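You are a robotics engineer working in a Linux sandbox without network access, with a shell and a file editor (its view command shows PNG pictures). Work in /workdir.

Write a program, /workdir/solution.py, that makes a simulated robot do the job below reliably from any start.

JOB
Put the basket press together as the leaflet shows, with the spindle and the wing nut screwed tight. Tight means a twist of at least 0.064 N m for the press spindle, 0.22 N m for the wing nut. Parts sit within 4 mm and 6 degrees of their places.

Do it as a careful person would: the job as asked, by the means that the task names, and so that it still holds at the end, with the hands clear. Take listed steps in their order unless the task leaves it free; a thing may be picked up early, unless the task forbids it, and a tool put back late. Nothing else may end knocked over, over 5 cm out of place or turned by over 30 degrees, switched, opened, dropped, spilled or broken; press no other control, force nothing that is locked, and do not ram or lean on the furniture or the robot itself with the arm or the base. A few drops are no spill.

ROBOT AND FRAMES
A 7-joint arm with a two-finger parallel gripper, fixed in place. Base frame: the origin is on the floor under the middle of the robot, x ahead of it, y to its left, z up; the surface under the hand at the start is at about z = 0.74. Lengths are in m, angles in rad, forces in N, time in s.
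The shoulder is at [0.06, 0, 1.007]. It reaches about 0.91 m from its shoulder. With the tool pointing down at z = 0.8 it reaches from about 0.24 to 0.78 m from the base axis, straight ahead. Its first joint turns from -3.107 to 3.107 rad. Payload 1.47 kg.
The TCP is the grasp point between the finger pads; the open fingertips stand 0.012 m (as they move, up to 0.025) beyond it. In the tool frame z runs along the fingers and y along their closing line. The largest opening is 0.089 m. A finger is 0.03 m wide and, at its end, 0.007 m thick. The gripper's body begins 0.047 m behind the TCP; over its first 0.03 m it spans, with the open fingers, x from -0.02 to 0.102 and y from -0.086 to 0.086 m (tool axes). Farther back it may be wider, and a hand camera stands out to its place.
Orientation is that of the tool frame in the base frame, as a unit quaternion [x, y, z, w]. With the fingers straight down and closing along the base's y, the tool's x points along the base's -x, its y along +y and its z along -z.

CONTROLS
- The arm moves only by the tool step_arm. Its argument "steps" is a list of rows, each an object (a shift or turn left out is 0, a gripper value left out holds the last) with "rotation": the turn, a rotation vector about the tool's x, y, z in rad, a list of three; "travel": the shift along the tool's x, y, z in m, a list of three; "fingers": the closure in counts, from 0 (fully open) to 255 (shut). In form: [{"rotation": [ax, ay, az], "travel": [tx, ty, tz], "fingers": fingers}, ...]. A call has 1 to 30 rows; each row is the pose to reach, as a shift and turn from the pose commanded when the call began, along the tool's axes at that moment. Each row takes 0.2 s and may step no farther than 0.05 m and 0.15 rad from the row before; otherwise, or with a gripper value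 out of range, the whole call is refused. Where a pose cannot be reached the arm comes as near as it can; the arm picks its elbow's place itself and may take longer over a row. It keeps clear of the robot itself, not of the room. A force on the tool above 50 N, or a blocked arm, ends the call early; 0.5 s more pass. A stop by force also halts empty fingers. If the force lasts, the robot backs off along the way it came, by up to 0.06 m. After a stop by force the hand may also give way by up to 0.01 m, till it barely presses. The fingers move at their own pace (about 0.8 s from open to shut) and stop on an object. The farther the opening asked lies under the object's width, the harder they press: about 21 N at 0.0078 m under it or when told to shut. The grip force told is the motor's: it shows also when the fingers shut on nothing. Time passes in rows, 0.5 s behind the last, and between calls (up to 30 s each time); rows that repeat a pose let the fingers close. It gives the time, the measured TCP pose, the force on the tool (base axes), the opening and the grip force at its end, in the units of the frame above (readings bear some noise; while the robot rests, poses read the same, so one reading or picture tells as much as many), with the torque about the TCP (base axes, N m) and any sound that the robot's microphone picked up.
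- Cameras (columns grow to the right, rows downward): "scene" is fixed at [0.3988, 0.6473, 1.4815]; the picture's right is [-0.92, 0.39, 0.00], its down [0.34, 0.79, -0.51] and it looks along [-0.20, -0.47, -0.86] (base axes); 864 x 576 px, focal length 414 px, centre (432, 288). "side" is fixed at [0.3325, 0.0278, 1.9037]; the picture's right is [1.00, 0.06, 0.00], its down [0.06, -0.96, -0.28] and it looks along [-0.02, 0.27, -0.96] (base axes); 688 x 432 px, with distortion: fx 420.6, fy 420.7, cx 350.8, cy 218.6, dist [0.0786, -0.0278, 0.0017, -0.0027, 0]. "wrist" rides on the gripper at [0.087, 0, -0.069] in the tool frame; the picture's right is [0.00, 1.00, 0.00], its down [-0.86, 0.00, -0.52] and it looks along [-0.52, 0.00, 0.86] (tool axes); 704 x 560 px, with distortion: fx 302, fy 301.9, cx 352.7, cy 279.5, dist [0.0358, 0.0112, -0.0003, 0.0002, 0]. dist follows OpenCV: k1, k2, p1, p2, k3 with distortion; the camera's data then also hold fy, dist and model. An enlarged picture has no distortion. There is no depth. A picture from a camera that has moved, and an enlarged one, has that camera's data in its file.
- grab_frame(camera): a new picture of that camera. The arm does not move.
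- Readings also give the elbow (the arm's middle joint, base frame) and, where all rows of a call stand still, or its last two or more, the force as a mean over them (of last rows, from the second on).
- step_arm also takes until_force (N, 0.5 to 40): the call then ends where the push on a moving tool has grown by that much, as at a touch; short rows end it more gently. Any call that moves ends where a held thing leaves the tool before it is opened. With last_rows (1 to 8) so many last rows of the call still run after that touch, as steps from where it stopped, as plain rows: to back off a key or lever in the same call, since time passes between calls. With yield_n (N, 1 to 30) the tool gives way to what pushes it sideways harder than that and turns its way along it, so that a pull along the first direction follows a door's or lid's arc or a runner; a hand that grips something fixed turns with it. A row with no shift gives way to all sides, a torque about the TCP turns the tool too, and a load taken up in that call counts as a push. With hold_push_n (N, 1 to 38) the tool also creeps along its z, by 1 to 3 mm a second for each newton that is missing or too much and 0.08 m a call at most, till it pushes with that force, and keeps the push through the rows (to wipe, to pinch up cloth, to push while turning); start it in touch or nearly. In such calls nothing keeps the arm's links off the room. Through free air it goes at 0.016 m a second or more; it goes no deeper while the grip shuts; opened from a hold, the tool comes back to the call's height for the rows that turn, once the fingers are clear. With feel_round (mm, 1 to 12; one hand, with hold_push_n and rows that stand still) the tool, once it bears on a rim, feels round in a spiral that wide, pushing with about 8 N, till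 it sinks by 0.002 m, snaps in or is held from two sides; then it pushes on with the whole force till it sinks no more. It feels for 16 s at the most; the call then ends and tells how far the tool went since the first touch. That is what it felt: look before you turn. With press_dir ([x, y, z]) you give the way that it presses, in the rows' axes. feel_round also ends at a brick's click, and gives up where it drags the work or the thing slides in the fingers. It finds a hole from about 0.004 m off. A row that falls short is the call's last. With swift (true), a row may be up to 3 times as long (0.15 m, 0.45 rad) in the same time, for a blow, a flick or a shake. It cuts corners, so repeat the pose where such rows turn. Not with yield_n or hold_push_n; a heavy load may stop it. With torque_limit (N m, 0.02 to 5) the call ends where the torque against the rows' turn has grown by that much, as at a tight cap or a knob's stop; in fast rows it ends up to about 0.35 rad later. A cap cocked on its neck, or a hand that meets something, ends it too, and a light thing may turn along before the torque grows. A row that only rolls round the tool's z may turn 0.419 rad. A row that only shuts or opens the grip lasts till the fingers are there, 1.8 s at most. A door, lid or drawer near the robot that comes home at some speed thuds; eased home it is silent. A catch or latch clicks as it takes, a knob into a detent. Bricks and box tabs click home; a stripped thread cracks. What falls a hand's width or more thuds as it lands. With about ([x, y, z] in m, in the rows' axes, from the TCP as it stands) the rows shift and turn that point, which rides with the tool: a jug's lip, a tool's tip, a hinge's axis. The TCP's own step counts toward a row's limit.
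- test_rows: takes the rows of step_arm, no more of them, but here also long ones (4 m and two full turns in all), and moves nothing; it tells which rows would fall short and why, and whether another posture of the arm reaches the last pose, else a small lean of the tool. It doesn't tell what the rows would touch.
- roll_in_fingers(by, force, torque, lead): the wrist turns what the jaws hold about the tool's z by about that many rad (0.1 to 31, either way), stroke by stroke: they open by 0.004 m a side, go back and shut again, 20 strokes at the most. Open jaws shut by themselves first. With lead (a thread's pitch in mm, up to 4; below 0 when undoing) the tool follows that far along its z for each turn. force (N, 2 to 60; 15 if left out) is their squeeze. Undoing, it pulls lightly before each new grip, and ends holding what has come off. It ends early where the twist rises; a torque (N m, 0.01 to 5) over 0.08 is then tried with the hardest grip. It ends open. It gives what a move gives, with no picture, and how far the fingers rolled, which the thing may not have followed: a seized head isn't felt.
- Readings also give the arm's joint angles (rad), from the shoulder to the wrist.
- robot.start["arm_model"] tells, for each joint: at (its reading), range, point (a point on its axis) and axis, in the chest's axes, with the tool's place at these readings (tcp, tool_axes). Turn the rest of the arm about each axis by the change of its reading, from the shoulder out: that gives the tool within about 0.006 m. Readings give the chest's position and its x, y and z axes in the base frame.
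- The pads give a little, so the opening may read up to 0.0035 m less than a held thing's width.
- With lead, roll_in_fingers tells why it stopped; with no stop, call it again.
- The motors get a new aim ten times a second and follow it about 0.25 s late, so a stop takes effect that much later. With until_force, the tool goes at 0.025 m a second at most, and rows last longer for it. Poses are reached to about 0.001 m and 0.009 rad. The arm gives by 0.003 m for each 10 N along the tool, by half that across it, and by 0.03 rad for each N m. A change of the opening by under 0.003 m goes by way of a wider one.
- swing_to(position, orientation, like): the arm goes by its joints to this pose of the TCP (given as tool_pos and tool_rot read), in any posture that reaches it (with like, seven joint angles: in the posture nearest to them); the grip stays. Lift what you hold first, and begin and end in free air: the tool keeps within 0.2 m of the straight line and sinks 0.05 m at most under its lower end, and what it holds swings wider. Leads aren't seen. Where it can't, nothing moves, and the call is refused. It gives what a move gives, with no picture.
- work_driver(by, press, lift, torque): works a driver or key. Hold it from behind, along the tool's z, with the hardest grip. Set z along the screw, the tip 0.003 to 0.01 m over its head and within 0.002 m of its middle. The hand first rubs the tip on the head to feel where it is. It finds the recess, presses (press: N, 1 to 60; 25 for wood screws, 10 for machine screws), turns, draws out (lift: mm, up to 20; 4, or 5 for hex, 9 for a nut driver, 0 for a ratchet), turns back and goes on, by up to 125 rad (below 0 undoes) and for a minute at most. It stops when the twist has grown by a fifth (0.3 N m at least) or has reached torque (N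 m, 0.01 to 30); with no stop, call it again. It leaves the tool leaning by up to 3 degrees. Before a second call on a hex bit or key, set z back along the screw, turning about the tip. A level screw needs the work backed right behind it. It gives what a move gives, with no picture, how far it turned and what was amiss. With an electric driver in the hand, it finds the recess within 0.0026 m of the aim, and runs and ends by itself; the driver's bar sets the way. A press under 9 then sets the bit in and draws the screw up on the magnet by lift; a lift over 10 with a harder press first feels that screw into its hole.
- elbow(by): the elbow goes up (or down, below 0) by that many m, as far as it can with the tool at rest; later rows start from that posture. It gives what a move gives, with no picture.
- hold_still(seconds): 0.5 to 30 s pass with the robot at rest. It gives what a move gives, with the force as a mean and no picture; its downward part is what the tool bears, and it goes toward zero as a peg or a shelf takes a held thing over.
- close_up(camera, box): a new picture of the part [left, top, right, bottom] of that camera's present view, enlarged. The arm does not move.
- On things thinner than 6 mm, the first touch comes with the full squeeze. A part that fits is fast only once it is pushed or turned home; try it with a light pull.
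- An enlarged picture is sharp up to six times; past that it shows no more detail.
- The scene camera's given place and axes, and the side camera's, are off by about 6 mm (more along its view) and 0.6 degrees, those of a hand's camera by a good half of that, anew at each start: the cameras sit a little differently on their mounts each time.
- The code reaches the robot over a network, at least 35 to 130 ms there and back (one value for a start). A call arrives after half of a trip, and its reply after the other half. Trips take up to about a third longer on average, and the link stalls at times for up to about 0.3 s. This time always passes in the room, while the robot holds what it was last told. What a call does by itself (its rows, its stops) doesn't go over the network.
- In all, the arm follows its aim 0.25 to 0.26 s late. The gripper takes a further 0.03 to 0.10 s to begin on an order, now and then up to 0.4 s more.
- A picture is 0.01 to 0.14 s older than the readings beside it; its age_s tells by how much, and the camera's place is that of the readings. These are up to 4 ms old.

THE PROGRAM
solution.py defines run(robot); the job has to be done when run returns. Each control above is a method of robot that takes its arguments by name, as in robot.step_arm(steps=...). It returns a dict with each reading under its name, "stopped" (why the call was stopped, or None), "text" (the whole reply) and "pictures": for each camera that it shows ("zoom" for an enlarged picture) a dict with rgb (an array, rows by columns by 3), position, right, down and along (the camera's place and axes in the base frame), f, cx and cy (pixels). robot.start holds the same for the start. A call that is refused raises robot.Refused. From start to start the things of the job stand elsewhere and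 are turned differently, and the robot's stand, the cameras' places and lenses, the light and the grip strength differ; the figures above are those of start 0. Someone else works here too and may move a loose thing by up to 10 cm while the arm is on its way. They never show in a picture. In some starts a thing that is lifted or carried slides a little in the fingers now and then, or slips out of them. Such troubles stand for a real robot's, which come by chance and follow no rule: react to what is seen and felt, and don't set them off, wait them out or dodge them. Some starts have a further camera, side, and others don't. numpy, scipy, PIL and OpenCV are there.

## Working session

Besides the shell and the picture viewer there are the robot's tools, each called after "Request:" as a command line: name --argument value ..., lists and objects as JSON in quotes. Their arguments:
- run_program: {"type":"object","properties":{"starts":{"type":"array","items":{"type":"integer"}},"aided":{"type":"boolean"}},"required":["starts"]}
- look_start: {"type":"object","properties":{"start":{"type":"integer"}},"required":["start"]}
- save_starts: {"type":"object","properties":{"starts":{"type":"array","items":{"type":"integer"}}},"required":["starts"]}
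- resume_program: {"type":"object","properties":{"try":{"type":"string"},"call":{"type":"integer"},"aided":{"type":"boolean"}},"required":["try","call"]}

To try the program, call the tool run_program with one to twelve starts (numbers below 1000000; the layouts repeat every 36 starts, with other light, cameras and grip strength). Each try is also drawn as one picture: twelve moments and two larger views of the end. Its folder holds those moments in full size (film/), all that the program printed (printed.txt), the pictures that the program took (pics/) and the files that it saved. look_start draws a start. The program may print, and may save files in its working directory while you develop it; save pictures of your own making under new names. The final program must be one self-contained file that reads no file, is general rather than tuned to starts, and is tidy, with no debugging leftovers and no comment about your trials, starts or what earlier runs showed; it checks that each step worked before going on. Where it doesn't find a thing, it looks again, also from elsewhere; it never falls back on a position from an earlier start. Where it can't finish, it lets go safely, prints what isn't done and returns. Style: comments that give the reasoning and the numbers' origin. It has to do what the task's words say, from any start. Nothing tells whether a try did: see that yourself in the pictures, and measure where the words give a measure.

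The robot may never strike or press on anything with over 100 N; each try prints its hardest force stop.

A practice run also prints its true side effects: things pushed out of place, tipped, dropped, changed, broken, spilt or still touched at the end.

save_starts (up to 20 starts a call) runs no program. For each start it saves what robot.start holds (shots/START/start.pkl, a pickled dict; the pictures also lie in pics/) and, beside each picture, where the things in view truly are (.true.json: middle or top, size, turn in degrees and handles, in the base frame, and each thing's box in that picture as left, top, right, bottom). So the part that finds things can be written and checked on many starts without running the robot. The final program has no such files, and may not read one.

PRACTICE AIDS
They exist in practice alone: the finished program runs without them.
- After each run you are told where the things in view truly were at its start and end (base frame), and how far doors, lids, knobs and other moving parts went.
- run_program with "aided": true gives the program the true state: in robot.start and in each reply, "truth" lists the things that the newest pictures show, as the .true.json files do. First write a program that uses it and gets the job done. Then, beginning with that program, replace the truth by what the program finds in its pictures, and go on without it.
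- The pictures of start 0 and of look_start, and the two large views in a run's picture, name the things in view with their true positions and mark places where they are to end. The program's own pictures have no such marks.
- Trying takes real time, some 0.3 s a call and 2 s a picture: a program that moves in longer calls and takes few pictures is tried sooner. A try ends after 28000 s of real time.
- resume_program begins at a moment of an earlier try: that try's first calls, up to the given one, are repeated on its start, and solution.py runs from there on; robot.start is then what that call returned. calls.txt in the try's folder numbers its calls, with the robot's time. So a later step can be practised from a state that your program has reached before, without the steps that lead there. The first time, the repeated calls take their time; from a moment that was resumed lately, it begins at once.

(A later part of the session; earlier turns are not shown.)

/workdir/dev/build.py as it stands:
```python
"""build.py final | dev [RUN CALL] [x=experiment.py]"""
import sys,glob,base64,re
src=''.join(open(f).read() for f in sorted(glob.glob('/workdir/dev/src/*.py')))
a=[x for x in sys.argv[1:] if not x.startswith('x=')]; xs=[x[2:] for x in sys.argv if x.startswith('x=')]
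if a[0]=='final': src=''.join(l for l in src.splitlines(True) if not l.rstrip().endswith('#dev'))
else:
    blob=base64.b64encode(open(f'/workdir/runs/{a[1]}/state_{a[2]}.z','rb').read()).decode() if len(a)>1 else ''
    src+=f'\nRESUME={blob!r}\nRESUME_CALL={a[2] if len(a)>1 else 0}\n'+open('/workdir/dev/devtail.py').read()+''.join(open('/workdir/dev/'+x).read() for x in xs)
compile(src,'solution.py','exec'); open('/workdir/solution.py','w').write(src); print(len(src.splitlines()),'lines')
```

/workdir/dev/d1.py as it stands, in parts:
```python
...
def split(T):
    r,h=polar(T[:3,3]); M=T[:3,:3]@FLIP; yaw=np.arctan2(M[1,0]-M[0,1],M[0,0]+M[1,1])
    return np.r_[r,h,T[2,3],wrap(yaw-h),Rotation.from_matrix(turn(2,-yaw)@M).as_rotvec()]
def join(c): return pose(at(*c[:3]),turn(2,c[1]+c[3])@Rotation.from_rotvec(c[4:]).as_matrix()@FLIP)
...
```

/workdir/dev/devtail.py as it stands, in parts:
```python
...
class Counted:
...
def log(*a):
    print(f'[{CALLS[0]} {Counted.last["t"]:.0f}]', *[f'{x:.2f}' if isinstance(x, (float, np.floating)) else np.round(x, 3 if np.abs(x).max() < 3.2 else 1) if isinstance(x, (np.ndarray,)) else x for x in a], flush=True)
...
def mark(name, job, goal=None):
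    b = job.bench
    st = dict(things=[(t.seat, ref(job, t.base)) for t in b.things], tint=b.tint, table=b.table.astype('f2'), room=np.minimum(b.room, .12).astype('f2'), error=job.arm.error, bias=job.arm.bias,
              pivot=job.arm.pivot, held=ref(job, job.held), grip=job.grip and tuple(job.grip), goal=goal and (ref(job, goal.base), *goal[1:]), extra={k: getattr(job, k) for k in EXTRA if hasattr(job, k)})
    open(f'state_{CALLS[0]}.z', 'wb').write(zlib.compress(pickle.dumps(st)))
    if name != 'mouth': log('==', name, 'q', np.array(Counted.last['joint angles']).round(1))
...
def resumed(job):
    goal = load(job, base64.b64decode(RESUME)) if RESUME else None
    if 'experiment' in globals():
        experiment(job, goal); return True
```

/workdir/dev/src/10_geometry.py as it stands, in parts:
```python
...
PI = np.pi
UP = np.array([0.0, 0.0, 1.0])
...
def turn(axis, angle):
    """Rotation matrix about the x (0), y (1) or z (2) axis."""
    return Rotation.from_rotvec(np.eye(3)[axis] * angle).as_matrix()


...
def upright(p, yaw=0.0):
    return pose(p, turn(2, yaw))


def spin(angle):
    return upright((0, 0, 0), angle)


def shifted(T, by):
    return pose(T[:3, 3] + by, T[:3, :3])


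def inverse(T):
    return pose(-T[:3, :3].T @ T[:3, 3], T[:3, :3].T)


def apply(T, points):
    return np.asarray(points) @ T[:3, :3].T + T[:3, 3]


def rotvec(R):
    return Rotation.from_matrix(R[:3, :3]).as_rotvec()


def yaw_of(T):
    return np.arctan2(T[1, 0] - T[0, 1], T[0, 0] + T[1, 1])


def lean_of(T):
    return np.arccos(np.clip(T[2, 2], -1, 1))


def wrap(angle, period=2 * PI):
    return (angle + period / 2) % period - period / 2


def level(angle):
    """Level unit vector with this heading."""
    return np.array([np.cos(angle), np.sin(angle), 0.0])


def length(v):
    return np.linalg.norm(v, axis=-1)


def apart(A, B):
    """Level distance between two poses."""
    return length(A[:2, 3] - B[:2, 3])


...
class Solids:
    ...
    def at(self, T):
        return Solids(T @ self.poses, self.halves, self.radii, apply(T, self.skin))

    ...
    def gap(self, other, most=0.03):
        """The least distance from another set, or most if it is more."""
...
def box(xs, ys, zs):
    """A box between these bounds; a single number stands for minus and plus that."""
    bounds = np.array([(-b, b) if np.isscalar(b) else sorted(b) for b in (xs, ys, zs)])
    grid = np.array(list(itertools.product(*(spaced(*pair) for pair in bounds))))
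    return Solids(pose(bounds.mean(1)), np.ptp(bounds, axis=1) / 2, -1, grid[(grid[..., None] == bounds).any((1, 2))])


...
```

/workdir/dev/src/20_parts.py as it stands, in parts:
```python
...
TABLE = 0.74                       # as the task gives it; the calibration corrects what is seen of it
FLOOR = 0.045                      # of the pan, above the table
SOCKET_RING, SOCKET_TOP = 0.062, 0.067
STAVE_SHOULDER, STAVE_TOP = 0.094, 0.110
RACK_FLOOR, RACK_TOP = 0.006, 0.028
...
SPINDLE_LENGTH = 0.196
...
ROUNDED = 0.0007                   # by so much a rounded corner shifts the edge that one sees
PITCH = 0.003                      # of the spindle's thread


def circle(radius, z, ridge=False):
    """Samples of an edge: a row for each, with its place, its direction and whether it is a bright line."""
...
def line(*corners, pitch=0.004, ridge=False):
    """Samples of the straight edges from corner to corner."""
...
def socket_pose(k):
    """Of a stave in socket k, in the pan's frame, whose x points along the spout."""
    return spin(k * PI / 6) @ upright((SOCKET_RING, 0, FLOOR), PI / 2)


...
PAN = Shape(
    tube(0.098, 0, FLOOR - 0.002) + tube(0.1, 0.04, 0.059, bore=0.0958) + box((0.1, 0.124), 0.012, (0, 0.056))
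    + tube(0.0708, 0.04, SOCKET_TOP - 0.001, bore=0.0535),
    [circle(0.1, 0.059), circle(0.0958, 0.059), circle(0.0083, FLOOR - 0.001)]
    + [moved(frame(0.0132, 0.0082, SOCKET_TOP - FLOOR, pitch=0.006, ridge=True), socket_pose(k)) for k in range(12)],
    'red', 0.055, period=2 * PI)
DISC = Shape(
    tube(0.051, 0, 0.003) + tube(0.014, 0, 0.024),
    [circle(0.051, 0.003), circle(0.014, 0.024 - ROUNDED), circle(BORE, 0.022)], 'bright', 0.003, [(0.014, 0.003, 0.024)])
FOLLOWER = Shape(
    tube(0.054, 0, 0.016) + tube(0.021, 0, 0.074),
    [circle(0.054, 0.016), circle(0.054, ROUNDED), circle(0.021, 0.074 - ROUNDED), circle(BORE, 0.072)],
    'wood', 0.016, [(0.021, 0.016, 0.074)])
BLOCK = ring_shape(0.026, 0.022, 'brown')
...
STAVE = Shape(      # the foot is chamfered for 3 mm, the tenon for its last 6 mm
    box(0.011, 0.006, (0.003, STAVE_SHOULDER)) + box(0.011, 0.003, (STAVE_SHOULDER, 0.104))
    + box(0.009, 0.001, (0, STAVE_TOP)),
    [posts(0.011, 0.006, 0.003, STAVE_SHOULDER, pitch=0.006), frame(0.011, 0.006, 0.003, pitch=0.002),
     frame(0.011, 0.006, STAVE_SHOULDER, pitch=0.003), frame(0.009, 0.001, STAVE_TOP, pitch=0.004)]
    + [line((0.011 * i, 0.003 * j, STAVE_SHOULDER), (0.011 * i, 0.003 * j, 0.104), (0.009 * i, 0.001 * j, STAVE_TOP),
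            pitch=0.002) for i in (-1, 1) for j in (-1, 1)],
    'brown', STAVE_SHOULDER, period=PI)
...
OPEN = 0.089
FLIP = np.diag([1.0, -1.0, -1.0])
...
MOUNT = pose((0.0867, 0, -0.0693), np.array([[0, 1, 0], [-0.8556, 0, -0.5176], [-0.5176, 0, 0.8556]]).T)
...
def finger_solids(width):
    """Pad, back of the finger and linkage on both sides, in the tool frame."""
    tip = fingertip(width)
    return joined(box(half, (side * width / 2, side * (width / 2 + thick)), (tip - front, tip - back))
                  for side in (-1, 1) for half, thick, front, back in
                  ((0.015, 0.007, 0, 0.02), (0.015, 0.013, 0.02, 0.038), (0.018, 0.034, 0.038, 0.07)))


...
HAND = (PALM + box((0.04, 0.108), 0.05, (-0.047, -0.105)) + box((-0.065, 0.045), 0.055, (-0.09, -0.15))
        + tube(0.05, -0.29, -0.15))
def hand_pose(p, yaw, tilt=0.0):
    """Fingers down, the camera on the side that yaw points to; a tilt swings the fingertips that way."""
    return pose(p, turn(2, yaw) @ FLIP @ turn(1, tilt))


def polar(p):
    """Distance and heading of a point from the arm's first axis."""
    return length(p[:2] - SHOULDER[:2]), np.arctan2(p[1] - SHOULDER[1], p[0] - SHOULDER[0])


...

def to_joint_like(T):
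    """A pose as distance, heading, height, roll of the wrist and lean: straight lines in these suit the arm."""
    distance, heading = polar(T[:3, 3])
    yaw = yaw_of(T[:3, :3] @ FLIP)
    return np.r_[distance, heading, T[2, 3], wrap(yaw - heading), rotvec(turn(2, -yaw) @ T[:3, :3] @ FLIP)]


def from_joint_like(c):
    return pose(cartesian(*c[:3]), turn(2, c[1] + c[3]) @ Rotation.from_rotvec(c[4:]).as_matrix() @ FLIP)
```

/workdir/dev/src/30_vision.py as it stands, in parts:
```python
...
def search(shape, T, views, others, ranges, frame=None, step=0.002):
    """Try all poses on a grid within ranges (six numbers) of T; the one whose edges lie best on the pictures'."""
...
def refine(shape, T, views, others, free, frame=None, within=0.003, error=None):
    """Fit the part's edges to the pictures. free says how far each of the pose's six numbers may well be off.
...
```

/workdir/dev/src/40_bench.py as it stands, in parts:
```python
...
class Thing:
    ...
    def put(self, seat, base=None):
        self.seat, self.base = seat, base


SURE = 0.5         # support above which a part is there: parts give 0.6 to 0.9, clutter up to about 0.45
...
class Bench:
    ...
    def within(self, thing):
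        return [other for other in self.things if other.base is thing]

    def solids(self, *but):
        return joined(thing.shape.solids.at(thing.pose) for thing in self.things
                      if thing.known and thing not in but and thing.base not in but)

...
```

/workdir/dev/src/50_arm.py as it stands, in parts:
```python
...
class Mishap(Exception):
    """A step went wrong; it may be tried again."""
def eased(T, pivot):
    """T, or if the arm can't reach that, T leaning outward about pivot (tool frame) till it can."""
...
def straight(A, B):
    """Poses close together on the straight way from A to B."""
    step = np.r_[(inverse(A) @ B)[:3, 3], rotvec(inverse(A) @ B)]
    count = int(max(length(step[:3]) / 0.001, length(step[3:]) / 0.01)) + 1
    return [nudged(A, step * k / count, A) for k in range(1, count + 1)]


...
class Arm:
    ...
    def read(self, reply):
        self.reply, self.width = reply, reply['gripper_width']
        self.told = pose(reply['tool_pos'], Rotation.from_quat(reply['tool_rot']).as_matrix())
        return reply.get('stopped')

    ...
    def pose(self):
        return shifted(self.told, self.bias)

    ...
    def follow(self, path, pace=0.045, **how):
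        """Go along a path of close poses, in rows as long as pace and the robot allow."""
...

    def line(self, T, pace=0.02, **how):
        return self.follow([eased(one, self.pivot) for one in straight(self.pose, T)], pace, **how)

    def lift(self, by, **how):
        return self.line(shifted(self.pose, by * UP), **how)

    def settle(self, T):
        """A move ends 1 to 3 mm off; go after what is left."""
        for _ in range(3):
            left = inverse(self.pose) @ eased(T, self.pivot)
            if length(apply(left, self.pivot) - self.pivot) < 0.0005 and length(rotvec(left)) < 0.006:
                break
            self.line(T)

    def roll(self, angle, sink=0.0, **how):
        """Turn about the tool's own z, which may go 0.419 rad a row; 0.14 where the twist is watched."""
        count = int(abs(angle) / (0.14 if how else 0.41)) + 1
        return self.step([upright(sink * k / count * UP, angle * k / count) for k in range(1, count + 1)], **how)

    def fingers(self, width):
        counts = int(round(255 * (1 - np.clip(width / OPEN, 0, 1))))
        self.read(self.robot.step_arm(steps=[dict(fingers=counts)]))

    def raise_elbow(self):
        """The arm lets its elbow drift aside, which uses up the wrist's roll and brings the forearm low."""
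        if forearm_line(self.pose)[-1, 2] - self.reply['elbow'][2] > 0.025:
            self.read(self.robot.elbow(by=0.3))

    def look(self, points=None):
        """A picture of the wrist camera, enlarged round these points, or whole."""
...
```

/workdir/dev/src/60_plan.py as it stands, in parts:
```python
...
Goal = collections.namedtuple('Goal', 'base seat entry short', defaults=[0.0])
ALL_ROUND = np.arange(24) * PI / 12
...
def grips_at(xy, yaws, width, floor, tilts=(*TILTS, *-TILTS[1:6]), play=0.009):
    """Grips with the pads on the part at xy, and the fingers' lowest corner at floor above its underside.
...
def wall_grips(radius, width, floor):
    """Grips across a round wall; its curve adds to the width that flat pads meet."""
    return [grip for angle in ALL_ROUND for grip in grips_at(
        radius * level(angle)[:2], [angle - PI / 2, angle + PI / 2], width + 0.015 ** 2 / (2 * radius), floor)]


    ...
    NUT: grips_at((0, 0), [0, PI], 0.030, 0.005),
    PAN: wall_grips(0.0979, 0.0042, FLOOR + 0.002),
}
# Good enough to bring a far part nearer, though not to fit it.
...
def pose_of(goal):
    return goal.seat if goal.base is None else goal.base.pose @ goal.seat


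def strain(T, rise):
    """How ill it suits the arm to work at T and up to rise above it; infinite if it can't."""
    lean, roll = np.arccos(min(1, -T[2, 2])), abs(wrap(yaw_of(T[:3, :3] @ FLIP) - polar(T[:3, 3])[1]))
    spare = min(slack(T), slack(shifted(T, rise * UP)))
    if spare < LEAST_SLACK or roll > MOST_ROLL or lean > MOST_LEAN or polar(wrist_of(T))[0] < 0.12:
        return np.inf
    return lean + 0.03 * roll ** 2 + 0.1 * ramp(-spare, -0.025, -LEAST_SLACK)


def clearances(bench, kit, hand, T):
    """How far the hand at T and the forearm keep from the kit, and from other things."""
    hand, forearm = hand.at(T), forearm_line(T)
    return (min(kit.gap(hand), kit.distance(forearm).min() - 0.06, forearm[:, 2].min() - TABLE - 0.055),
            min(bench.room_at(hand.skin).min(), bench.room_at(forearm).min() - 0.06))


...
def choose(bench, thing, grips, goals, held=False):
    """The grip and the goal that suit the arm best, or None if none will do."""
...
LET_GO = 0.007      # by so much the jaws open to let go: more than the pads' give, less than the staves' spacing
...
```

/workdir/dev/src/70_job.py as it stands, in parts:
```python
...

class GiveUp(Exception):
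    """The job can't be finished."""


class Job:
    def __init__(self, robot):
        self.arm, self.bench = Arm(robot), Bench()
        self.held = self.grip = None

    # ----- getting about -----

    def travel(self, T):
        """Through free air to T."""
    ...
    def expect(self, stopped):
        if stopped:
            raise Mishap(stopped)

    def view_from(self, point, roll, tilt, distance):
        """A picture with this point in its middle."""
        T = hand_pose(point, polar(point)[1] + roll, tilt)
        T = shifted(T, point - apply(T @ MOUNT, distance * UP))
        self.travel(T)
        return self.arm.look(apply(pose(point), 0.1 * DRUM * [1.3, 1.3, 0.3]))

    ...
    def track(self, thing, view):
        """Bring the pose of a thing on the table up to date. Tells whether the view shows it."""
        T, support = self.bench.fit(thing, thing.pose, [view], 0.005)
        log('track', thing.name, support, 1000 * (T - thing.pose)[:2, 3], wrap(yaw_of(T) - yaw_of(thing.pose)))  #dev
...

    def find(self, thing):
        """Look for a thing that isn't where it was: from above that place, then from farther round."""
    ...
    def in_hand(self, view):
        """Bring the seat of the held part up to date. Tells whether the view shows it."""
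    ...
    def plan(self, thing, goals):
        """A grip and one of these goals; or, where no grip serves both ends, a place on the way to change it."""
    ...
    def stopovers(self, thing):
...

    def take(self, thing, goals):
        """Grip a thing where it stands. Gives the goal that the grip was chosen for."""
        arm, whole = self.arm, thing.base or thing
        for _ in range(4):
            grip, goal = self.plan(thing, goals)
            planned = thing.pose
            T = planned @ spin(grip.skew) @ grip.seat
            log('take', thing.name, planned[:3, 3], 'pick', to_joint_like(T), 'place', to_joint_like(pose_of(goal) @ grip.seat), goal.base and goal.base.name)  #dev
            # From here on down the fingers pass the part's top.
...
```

```bash
cd /workdir && python3 - <<'EOF'
import re
p='dev/src/20_parts.py'; s=open(p).read()
s=s.replace("box(0.011, 0.003, (STAVE_SHOULDER, 0.104))","box(0.011, 0.0025, (STAVE_SHOULDER, 0.104))")
s=s.replace("""    + [line((0.011 * i, 0.003 * j, STAVE_SHOULDER), (0.011 * i, 0.003 * j, 0.104), (0.009 * i, 0.001 * j, STAVE_TOP),
            pitch=0.002)""","""    + [line((0.011 * i, 0.0025 * j, STAVE_SHOULDER), (0.011 * i, 0.0025 * j, 0.104), (0.009 * i, 0.001 * j, STAVE_TOP),
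            pitch=0.002)""")
s=s.replace("""PITCH = 0.003                      # of the spindle's thread
""","""PITCH = 0.003                      # of the spindle's thread
SPINDLE_LOOSE, SPINDLE_HOME = 0.0403, 0.0293       # the height of its foot in the pan, set in and screwed down
NUT_LOOSE = 0.2135                 # the height of the wing nut where the thread begins
""")
s=s.replace('''def from_joint_like(c):''','''def roll_of(T):
    return to_joint_like(T)[3]


def from_joint_like(c):''')
open(p,'w').write(s)

p='dev/src/50_arm.py'; s=open(p).read()
s=s.replace('''    def line(self, T, pace=0.02, **how):
        return self.follow([eased(one, self.pivot) for one in straight(self.pose, T)], pace, **how)
''','''    def line(self, *corners, pace=0.02, **how):
        path = [T for A, B in zip((self.pose, *corners), corners) for T in straight(A, B)]
        return self.follow([eased(T, self.pivot) for T in path], pace, **how)
''')
s=s.replace('''    def roll(self, angle, sink=0.0, **how):
        """Turn about the tool's own z, which may go 0.419 rad a row; 0.14 where the twist is watched."""
        count = int(abs(angle) / (0.14 if how else 0.41)) + 1
        return self.step([upright(sink * k / count * UP, angle * k / count) for k in range(1, count + 1)], **how)
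''','''    def roll(self, angle, lead=0.0, pace=0.41, **how):
        """Turn about the tool's own z, which may go 0.419 rad a row, and advance by lead for each turn."""
        angles = np.linspace(0, angle, int(abs(angle) / pace) + 2)[1:]
        return self.step([upright(lead * one / (2 * PI) * UP, one) for one in angles], **how)

    def press(self, force, **how):
        """Push straight down with this force for a second."""
        return self.step([np.eye(4)] * 5, hold_push_n=force, press_dir=(-self.pose[2, :3]).tolist(), **how)
''')
open(p,'w').write(s)

p='dev/src/60_plan.py'; s=open(p).read()
s=s.replace("""    lean, roll = np.arccos(min(1, -T[2, 2])), abs(wrap(yaw_of(T[:3, :3] @ FLIP) - polar(T[:3, 3])[1]))""","""    lean, roll = PI - lean_of(T), abs(roll_of(T))""")
open(p,'w').write(s)
p='dev/src/20_parts.py'; s=open(p).read()
s=s.replace('''def to_joint_like(T):
    """A pose as distance, heading, height, roll of the wrist and lean: straight lines in these suit the arm."""
    distance, heading = polar(T[:3, 3])
    yaw = yaw_of(T[:3, :3] @ FLIP)
    return np.r_[distance, heading, T[2, 3], wrap(yaw - heading), rotvec(turn(2, -yaw) @ T[:3, :3] @ FLIP)]


def roll_of(T):
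    return to_joint_like(T)[3]
''','''def roll_of(T):
    """How far the hand is turned against the arm, anticlockwise from above; 0 with the camera outward."""
    return wrap(yaw_of(T[:3, :3] @ FLIP) - polar(T[:3, 3])[1])


def to_joint_like(T):
    """A pose as distance, heading, height, roll and lean: straight lines in these suit the arm."""
    (distance, heading), roll = polar(T[:3, 3]), roll_of(T)
    return np.r_[distance, heading, T[2, 3], roll, rotvec(turn(2, -heading - roll) @ T[:3, :3] @ FLIP)]
''')
open(p,'w').write(s)

p='dev/src/70_job.py'; s=open(p).read()
s=s.replace('''        T = hand_pose(point, polar(point)[1] + roll, tilt)
        T = shifted(T, point - apply(T @ MOUNT, distance * UP))
        self.travel(T)
''','''        bench, T = self.bench, hand_pose(point, polar(point)[1] + roll, tilt)
        for farther in np.arange(0, 0.2, 0.02):
            T = shifted(T, point - apply(T @ MOUNT, (distance + farther) * UP))
            if bench.room is None or min(clearances(bench, bench.solids(), HAND + finger_solids(OPEN), T)) > 0.02:
                break
        self.travel(T)
''')
i=s.index("    def take(self, thing, goals):")
s=s[:i]+'''    def passing(self, thing, grip):
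        """From how far above this grip the fingers pass the part's top."""
        tips = finger_solids(round(grip.opening, 3)).at(spin(grip.skew) @ grip.seat).at(thing.pose).skin[:, 2].min()
        return thing.shape.solids.at(thing.pose).skin[:, 2].max() + 0.006 - tips

    def take(self, thing, goals):
        """Grip a thing where it stands, so that it can be brought to one of these goals."""
        arm, whole = self.arm, thing.base or thing
        for _ in range(4):
            grip, goal = self.plan(thing, goals)
            planned = thing.pose
            T = planned @ spin(grip.skew) @ grip.seat
            log('take', thing.name, planned[:3, 3], 'pick', to_joint_like(T), 'place', to_joint_like(pose_of(goal) @ grip.seat), goal.base and goal.base.name)  #dev
            arm.fingers(grip.opening)
            self.travel(shifted(T, max(0.07, self.passing(thing, grip) + 0.03) * UP))
            if not self.track(whole, arm.look()):
                self.find(whole)
            elif apart(planned, thing.pose) < 0.008:
                self.grasp(thing, grip)
                return goal
        raise Mishap(f"the {thing.name} isn't where it seemed")

    def grasp(self, thing, grip):
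        arm, T = self.arm, thing.pose @ spin(grip.skew) @ grip.seat
        self.expect(arm.line(shifted(T, self.passing(thing, grip) * UP), T, until_force=6))
        arm.settle(T)
        arm.fingers(grip.width - 0.012)        # 8 mm under the width gives the full squeeze
        log('gripped', 1000 * arm.width, 1000 * (arm.pose - T)[:3, 3], arm.reply['wrist_force'])  #dev
        if not -0.0035 < arm.width - grip.width < 0.002:
            arm.fingers(grip.opening)
            raise Mishap(f'the fingers missed the {thing.name}')
        self.grip = grip

    def pick(self, thing, goals):
        self.take(thing, goals)
        arm = self.arm
        depth = 0.012 + (0 if thing.base is None else self.top_of(thing.base, thing) - thing.pose[2, 3])
        if thing.shape is STAVE and thing.base is self.bench.rack:
            depth = 0.012 + RACK_TOP - RACK_FLOOR
        seat = inverse(arm.pose) @ thing.pose @ spin(self.grip.skew)
        seat[1, 3] = inverse(self.grip.seat)[1, 3]          # the jaws have centred it
        thing.put(seat, arm)
        self.held, arm.pivot = thing, seat[:3, 3]
        self.expect(arm.lift(depth, pace=0.008))

    def top_of(self, base, but=None):
        things = [base, *self.bench.within(base)]
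        return max(thing.pose[2, 3] + thing.shape.height for thing in things if thing is not but)

    def hold_at(self, goal, rise):
        """The tool's pose that has the held part so far above its goal."""
        return shifted(pose_of(goal), rise * UP) @ inverse(self.held.seat)

    def goal_for(self, goals):
        """The best of these goals for the part as it sits in the fingers, or else a place to change the grip."""
        grips = [self.grip._replace(seat=inverse(self.held.seat), skew=0.0)]
        choice = (choose(self.bench, self.held, grips, goals, held=True)
                  or choose(self.bench, self.held, grips, self.stopovers(self.held), held=True))
        if not choice:
            raise GiveUp(f"the {self.held.name} sits in the fingers so that it can't be set down")
        return choice[1]

    def aim(self, goals):
        """Bring the held part over one of these goals, and see both in one picture."""
        arm = self.arm
        for _ in range(5):
            goal = self.goal_for(goals)
            base, planned = goal.base, self.hold_at(goal, 0)
            top = TABLE + 0.02 if base is None else self.top_of(base)
            self.travel(self.hold_at(goal, top + 0.02 - pose_of(goal)[2, 3]))
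            view = arm.look(np.vstack([thing.shape.solids.at(thing.pose).skin for thing in (self.held, base) if thing]))
            if not self.in_hand(view):
                raise Mishap(f"the {self.held.name} doesn't sit in the fingers as it was taken")
            if base and not self.track(base, view):
                self.find(base)
            off = inverse(planned) @ self.hold_at(goal, 0)
            if length(off[:3, 3]) < 0.006 and length(rotvec(off)) < 0.05:
                return goal
        raise Mishap(f"the {self.held.name} and its place don't keep still")

    def above(self, goal):
        """How far the held part is above the height at which it may be let go."""
        return self.held.pose[2, 3] - pose_of(goal)[2, 3] - goal.short

    def lower(self, goal, feel):
        """Set the held part into its seat; with feel, it is moved about on the rim till it sinks in."""
        arm = self.arm
        mouth = self.hold_at(goal, goal.entry + 0.004)
        self.expect(arm.line(mouth, until_force=6))
        arm.settle(mouth)
        mark('mouth', self, goal)  #dev
        stopped = arm.line(self.hold_at(goal, goal.short - 0.002), pace=0.004, until_force=5)
        log('lowered', bool(stopped), 1000 * self.above(goal), 1000 * (self.held.pose - pose_of(goal))[:2, 3], arm.reply['wrist_force'])  #dev
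        for _ in range(8):
            # It binds, as the hand is stiff and a little off. Let the hand give way sideways, or open the way by feel.
            left = self.above(goal)
            if left < 0.003 or goal.short and left < 0.02:
                return
            arm.press(8, **(dict(feel_round=4) if feel else dict(yield_n=2)))
            log('pushed', arm.reply['stopped'], 1000 * self.above(goal), 1000 * (self.held.pose - pose_of(goal))[:2, 3], arm.reply['wrist_force'])  #dev
            if left - self.above(goal) < 0.002:
                break
        # It may be down all the same, having slid in the fingers.
        if not self.in_hand(arm.look()) or self.above(goal) > 0.003:
            raise Mishap(f"the {self.held.name} doesn't go down")

    def let_go(self, goal):
        arm, thing = self.arm, self.held
        arm.fingers(self.grip.width + LET_GO)
        thing.put(goal.seat, goal.base)
        self.held, arm.pivot = None, np.zeros(3)

    def withdraw(self, thing, by=0.03):
        """Up, till the fingertips are so far above this thing."""
        tips = finger_solids(round(self.arm.width, 3)).at(self.arm.pose).skin[:, 2].min()
        self.expect(self.arm.lift(max(0.005, self.top_of(thing) + by - tips), pace=0.012))

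    def measure(self, thing, turns=0.0):
        """Where a picture shows a part that was set down, and its support."""
        base = thing.base
        view = self.arm.look(np.vstack([one.shape.solids.at(one.pose).skin for one in (thing, base) if one]))
        self.track(base or thing, view)
        others = self.bench.solids(thing)
        T = search(thing.shape, thing.pose, [view], others, [0, 0, 0.008, 0, 0, turns])
        T, support = refine(thing.shape, T, [view], others, [0.001, 0.001, 0.003, 0.03, 0.03, 0.03])
        log('measure', thing.name, support, 1000 * (T - thing.pose)[:3, 3], np.degrees(rotvec(T @ inverse(thing.pose))))  #dev
        return T, support

    def seated(self, thing):
        """Whether a picture shows the part in its seat: within 3 mm and 4 degrees, less than the task allows."""
        T, support = self.measure(thing)
        return support > 0.6 * SURE and length((T - thing.pose)[:3, 3]) < 0.003 and lean_of(T) < 0.07

    def recover(self, thing):
        """After a mishap, get the hand clear and find out how things stand."""
        arm = self.arm
        mark('mishap', self)  #dev
        self.arm.robot.grab_frame(camera='scene')  #dev
        arm.look()  #dev
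        if self.held and arm.width < self.grip.width - 0.005:
            thing.put(upright((*thing.pose[:2, 3], TABLE), yaw_of(thing.pose)))
            self.held, arm.pivot = None, np.zeros(3)
            arm.fingers(OPEN)
            arm.lift(0.03)
            self.find(thing)
        else:
            arm.lift(0.03, pace=0.008)

    def fit(self, thing, goals):
        """Put a part in one of these goals."""
        tries = 0
        for _ in range(10):
            try:
                mark('fit ' + thing.name, self)  #dev
                if not self.held:
                    self.pick(thing, goals)
                    tries = 0
                tries += 1
                goal = self.aim(goals if tries <= 3 else [])
                self.lower(goal, feel=tries == 3)
                self.let_go(goal)
                self.withdraw(thing)
                if not self.seated(thing):
                    log('NOT SEATED')  #dev
                self.arm.raise_elbow()
                if goal.base is self.bench.pan:
                    return
            except Mishap as mishap:
                print(f'{thing.name}: {mishap}')
                self.recover(thing)
        raise GiveUp(f"the {thing.name} doesn't go to its place")

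    # ----- the leaflet's steps -----

    def draw_pan_near(self):
        """The parts go in from straight above, which the arm can do up to 0.635 m from its first axis."""
        arm, bench, pan = self.arm, self.bench, self.bench.pan
        distance, heading = polar(pan.pose[:3, 3])
        if distance < 0.635:
            return
        others = bench.solids(pan)
        ends = [shifted(pan.pose, (0.625 - distance) / np.cos(aside) * level(heading + aside))
                for aside in (0, 0.2, -0.2, 0.4, -0.4)]
        end = max(ends, key=lambda T: others.gap(PAN.solids.at(T), 0.015))
        self.take(pan, [Goal(None, end, 0.0)])
        seat = inverse(arm.pose) @ pan.pose
        stopped = arm.line(end @ inverse(seat), pace=0.004)
        log('dragged', stopped, arm.reply['wrist_force'], 1000 * (arm.pose @ seat - end)[:3, 3])  #dev
        pan.put(upright((*(arm.pose @ seat)[:2, 3], TABLE), yaw_of(pan.pose)))
        arm.fingers(self.grip.opening)
        self.withdraw(pan, 0.1)
        if not self.track(pan, arm.look()):
            self.find(pan)

    def stack(self, thing, z, top, short=0.0):
        """Put a round part on the press's axis, with its underside at z; from top on down it is guided."""
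        self.fit(thing, [Goal(self.bench.pan, upright(z * UP, yaw), top - z, short) for yaw in ALL_ROUND])

    def fit_disc(self):
        self.stack(self.bench.disc, FLOOR, SOCKET_TOP)

    def fit_staves(self):
        bench = self.bench
        while any(stave.base is not bench.pan for stave in bench.staves):
            # From the far side round to the near one, so that only the last has to go in between two.
            sockets = [socket_pose(k) for k in range(12)
                       if all(apart(socket_pose(k), stave.seat) > 0.01 for stave in bench.within(bench.pan))]
            socket = max(sockets, key=lambda seat: polar(apply(bench.pan.pose, seat[:3, 3]))[0])
            stave = min(bench.within(bench.rack), key=lambda stave: polar(stave.pose[:3, 3])[0])
            self.fit(stave, [Goal(bench.pan, socket @ spin(yaw), SOCKET_TOP - FLOOR) for yaw in (0, PI)])

    def fit_hoop(self):
        """It rests on the staves' shoulders, with its ears square to the spout."""
        seats = [upright((FLOOR + STAVE_SHOULDER) * UP, yaw) for yaw in (PI / 2, -PI / 2)]
        self.fit(self.bench.hoop, [Goal(self.bench.pan, seat, STAVE_TOP - STAVE_SHOULDER) for seat in seats])

    def fit_follower(self):
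        self.stack(self.bench.follower, FLOOR + DISC.height, FLOOR + STAVE_TOP)

    def fit_spindle(self):
        self.stack(self.bench.spindle, SPINDLE_LOOSE, HUB_TOP)

    def screw_spindle(self):
        arm, pan, spindle = self.arm, self.bench.pan, self.bench.spindle
        for _ in range(4):
            self.take(spindle, [Goal(pan, spindle.seat, 0.0)])
            start = arm.pose[2, 3]
            arm.read(arm.robot.roll_in_fingers(by=31, force=15, torque=SPINDLE_TWIST, lead=1000 * PITCH))
            text = arm.reply['text']
            log('rolled', 1000 * (arm.pose[2, 3] - start), text.split('chest axes')[-1][50:], arm.reply['stopped'])  #dev
            spindle.put(pose(max(SPINDLE_HOME, spindle.seat[2, 3] + arm.pose[2, 3] - start) * UP), pan)
            self.withdraw(spindle)
            T, support = self.measure(spindle)
            if 'torque asked' in text:
                spindle.put(pose(SPINDLE_HOME * UP), pan)
                return
        raise GiveUp("the spindle doesn't come tight")

    def fit_blocks(self):
        # The spindle's top would meet the palm, so the lower block slides down its last 16 mm by itself.
        first, second = sorted(self.bench.blocks, key=lambda block: polar(block.pose[:3, 3])[0])
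        self.stack(first, HUB_TOP, SPINDLE_TOP, 0.016)
        self.stack(second, HUB_TOP + BLOCK.height, SPINDLE_TOP)

    def fit_washer(self):
        self.stack(self.bench.washer, HUB_TOP + 2 * BLOCK.height, SPINDLE_TOP)

    def fit_nut(self):
        self.stack(self.bench.nut, NUT_LOOSE, SPINDLE_TOP)

    def screw_nut(self):
        """By half turns, from a quarter turn to one side of the arm to as much to the other."""
        arm, pan, nut = self.arm, self.bench.pan, self.bench.nut
        grips = grips_at((0, 0), [0, PI], 0.030, 0.005, [0.0], play=0.01)
        snug = False
        for _ in range(30):
            grip = min(grips, key=lambda grip: abs(wrap(roll_of(nut.pose @ grip.seat) - 0.6)))
            T = shifted(nut.pose @ grip.seat, (self.passing(nut, grip) + 0.004) * UP)
            if apart(T, arm.pose) > 0.005 or lean_of(arm.pose) < PI - 0.05:
                arm.fingers(grip.opening)
                self.travel(T)
            self.expect(arm.roll(roll_of(arm.pose) - roll_of(T)))
            T, support = self.measure(nut, 0.3)
            if support > SURE:
                nut.put(upright((T[2, 3] - TABLE) * UP, yaw_of(T) - yaw_of(pan.pose)), pan)
            self.grasp(nut, grip)
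            start, room = roll_of(arm.pose), roll_of(arm.pose) + PI / 2
            if snug:
                stopped = arm.roll(min(room, 0.85), PITCH, pace=0.03, torque_limit=NUT_TWIST)
            else:
                stopped = arm.roll(room, PITCH, pace=0.14, torque_limit=0.5 * NUT_TWIST)
            turned = start - roll_of(arm.pose)
            log('stroke', snug, turned, bool(stopped), 1000 * nut.seat[2, 3], arm.reply['wrist_force'], arm.reply['moment'], 1000 * arm.width)  #dev
            nut.put(shifted(nut.seat @ spin(-turned), -PITCH * turned / (2 * PI) * UP), pan)
            arm.fingers(grip.opening)
            self.withdraw(nut, 0.01)
            if snug and stopped:
                return
            snug = snug or bool(stopped)
        raise GiveUp("the wing nut doesn't come tight")

    def inspect(self):
        self.withdraw(self.bench.nut, 0.06)
        for thing in self.bench.things[2:11]:  #dev
            if thing.base is self.bench.pan: self.measure(thing)  #dev

    def steps(self):
        return [('finding the parts', self.survey), ('the pan', self.draw_pan_near), ('the drain disc', self.fit_disc),
                ('the staves', self.fit_staves), ('the hoop', self.fit_hoop), ('the follower', self.fit_follower),
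                ('the spindle', self.fit_spindle), ('tightening the spindle', self.screw_spindle),
                ('the blocks', self.fit_blocks), ('the washer', self.fit_washer), ('the wing nut', self.fit_nut),
                ('tightening the wing nut', self.screw_nut), ('the last look', self.inspect)]


def run(robot):
    robot = Counted(robot)  #dev
    job = Job(robot)
    if resumed(job): return  #dev
    steps = job.steps()
    try:
        for _, step in steps[job.done:]:
            mark('step ' + _, job) if job.done else None  #dev
            step()
            job.done += 1
        print('The press is put together.')
    except (GiveUp, Mishap) as reason:
        print(f'Stopped: {reason}. Not done: ' + ', '.join(name for name, _ in steps[job.done:]))
'''
s=s.replace("        self.held = self.grip = None\n","        self.held = self.grip = None\n        self.done = 0\n")
s=s.replace('''class GiveUp(Exception):''','''HUB_TOP = FLOOR + DISC.height + FOLLOWER.height
SPINDLE_TOP = SPINDLE_HOME + SPINDLE_LENGTH
# Half as much again as the task asks for, since the twist is read with a noise of 0.02 N m.
SPINDLE_TWIST, NUT_TWIST = 0.1, 0.32


class GiveUp(Exception):''')
open(p,'w').write(s)
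EOF
sed -n 1,60p dev/devtail.py >/dev/null; grep -n "twist at the wrist" -r runs/*/printed.txt | cut -c1-300 | head -5; grep -n -B3 -A12 "fingers rolled" runs/00[5-9]*/printed.txt | cut -c1-200 | tail -40
```

```text
runs/007_start23/printed.txt:51:stopped: the twist at the wrist rose to the torque asked for
runs/007_start23/printed.txt:66:stopped: the twist at the wrist rose to the torque asked for
runs/007_start23/printed.txt:81:stopped: the twist at the wrist rose to the torque asked for
runs/007_start59/printed.txt:51:stopped: the twist at the wrist rose to the torque asked for
runs/007_start59/printed.txt:66:stopped: the twist at the wrist rose to the torque asked for
runs/007_start59/printed.txt-42-moment: [0.01, 0.02, 0.04]
runs/007_start59/printed.txt-43-gripper_width: 0.0253
runs/007_start59/printed.txt-44-grip_force: 0.0
runs/007_start59/printed.txt-45-joint angles: [0.052, -0.073, 0.059, 2.14, -0.005, 1.089, -0.168]
runs/007_start59/printed.txt-46-elbow: [0.0888, 0.0053, 1.3032]
runs/007_start59/printed.txt-47-chest position: [0.0001, 0.0, 1.0071]
runs/007_start59/printed.txt-48-chest axes: [[1.0, 0.0, 0.0], [0.0, 1.0, 0.0], [0.0, 0.0, 1.0]]
runs/007_start59/printed.txt:49:fingers rolled: 11.921
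runs/007_start59/printed.txt-50-strokes: 7
runs/007_start59/printed.txt-51-stopped: the twist at the wrist rose to the torque asked for
runs/007_start59/printed.txt-52-t: 193.4
runs/007_start59/printed.txt-53-tool_pos: [0.499, 0.0478, 0.96]
runs/007_start59/printed.txt-54-tool_rot: [0.992, 0.127, -0.008, 0.004]
runs/007_start59/printed.txt-55-wrist_force: [-0.2, 0.2, 0.2]
runs/007_start59/printed.txt-56-mean force: [0.16, -0.12, 0.03]
runs/007_start59/printed.txt-57-moment: [0.02, 0.03, 0.02]
runs/007_start59/printed.txt-58-gripper_width: 0.0253
runs/007_start59/printed.txt-59-grip_force: 0.0
runs/007_start59/printed.txt-60-joint angles: [0.052, -0.073, 0.059, 2.14, -0.003, 1.089, -0.143]
runs/007_start59/printed.txt-61-elbow: [0.0888, 0.0053, 1.3032]
runs/007_start59/printed.txt-62-chest position: [0.0001, 0.0, 1.0071]
runs/007_start59/printed.txt-63-chest axes: [[1.0, 0.0, 0.0], [0.0, 1.0, 0.0], [0.0, 0.0, 1.0]]
runs/007_start59/printed.txt:64:fingers rolled: 0.017
runs/007_start59/printed.txt-65-strokes: 2
runs/007_start59/printed.txt-66-stopped: the twist at the wrist rose to the torque asked for
runs/007_start59/printed.txt-67-t: 204.8
runs/007_start59/printed.txt-68-tool_pos: [0.4991, 0.0479, 0.96]
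runs/007_start59/printed.txt-69-tool_rot: [0.992, 0.125, -0.007, 0.003]
runs/007_start59/printed.txt-70-wrist_force: [0.2, 0.8, 0.2]
runs/007_start59/printed.txt-71-mean force: [0.05, -0.02, -0.01]
runs/007_start59/printed.txt-72-moment: [-0.03, 0.01, 0.0]
runs/007_start59/printed.txt-73-gripper_width: 0.0253
runs/007_start59/printed.txt-74-grip_force: 0.1
runs/007_start59/printed.txt-75-joint angles: [0.052, -0.072, 0.058, 2.14, -0.002, 1.089, -0.14]
runs/007_start59/printed.txt-76-elbow: [0.0888, 0.0053, 1.3032]
runs/007_start59/printed.txt-77-chest position: [0.0001, 0.0, 1.0071]
runs/007_start59/printed.txt-78-chest axes: [[1.0, 0.0, 0.0], [0.0, 1.0, 0.0], [0.0, 0.0, 1.0]]
runs/007_start59/printed.txt:79:fingers rolled: 0.0
runs/007_start59/printed.txt-80-strokes: 2
runs/007_start59/printed.txt-81-stopped: the twist at the wrist rose to the torque asked for
```

```bash
cd /workdir && python3 - <<'EOF'
p='dev/src/60_plan.py'; s=open(p).read()
s=s.replace("    PAN: wall_grips(0.0979, 0.0042, FLOOR + 0.002),\n","    PAN: [grip for grip in wall_grips(0.0979, 0.0042, FLOOR + 0.002) if grip.seat[0, 3] < 0.08],     # not at the spout\n")
open(p,'w').write(s)
EOF
python3 dev/build.py dev && python3 -m pyflakes solution.py 2>&1 | head
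```

```text
1579 lines
python3.13: No module named pyflakes
```

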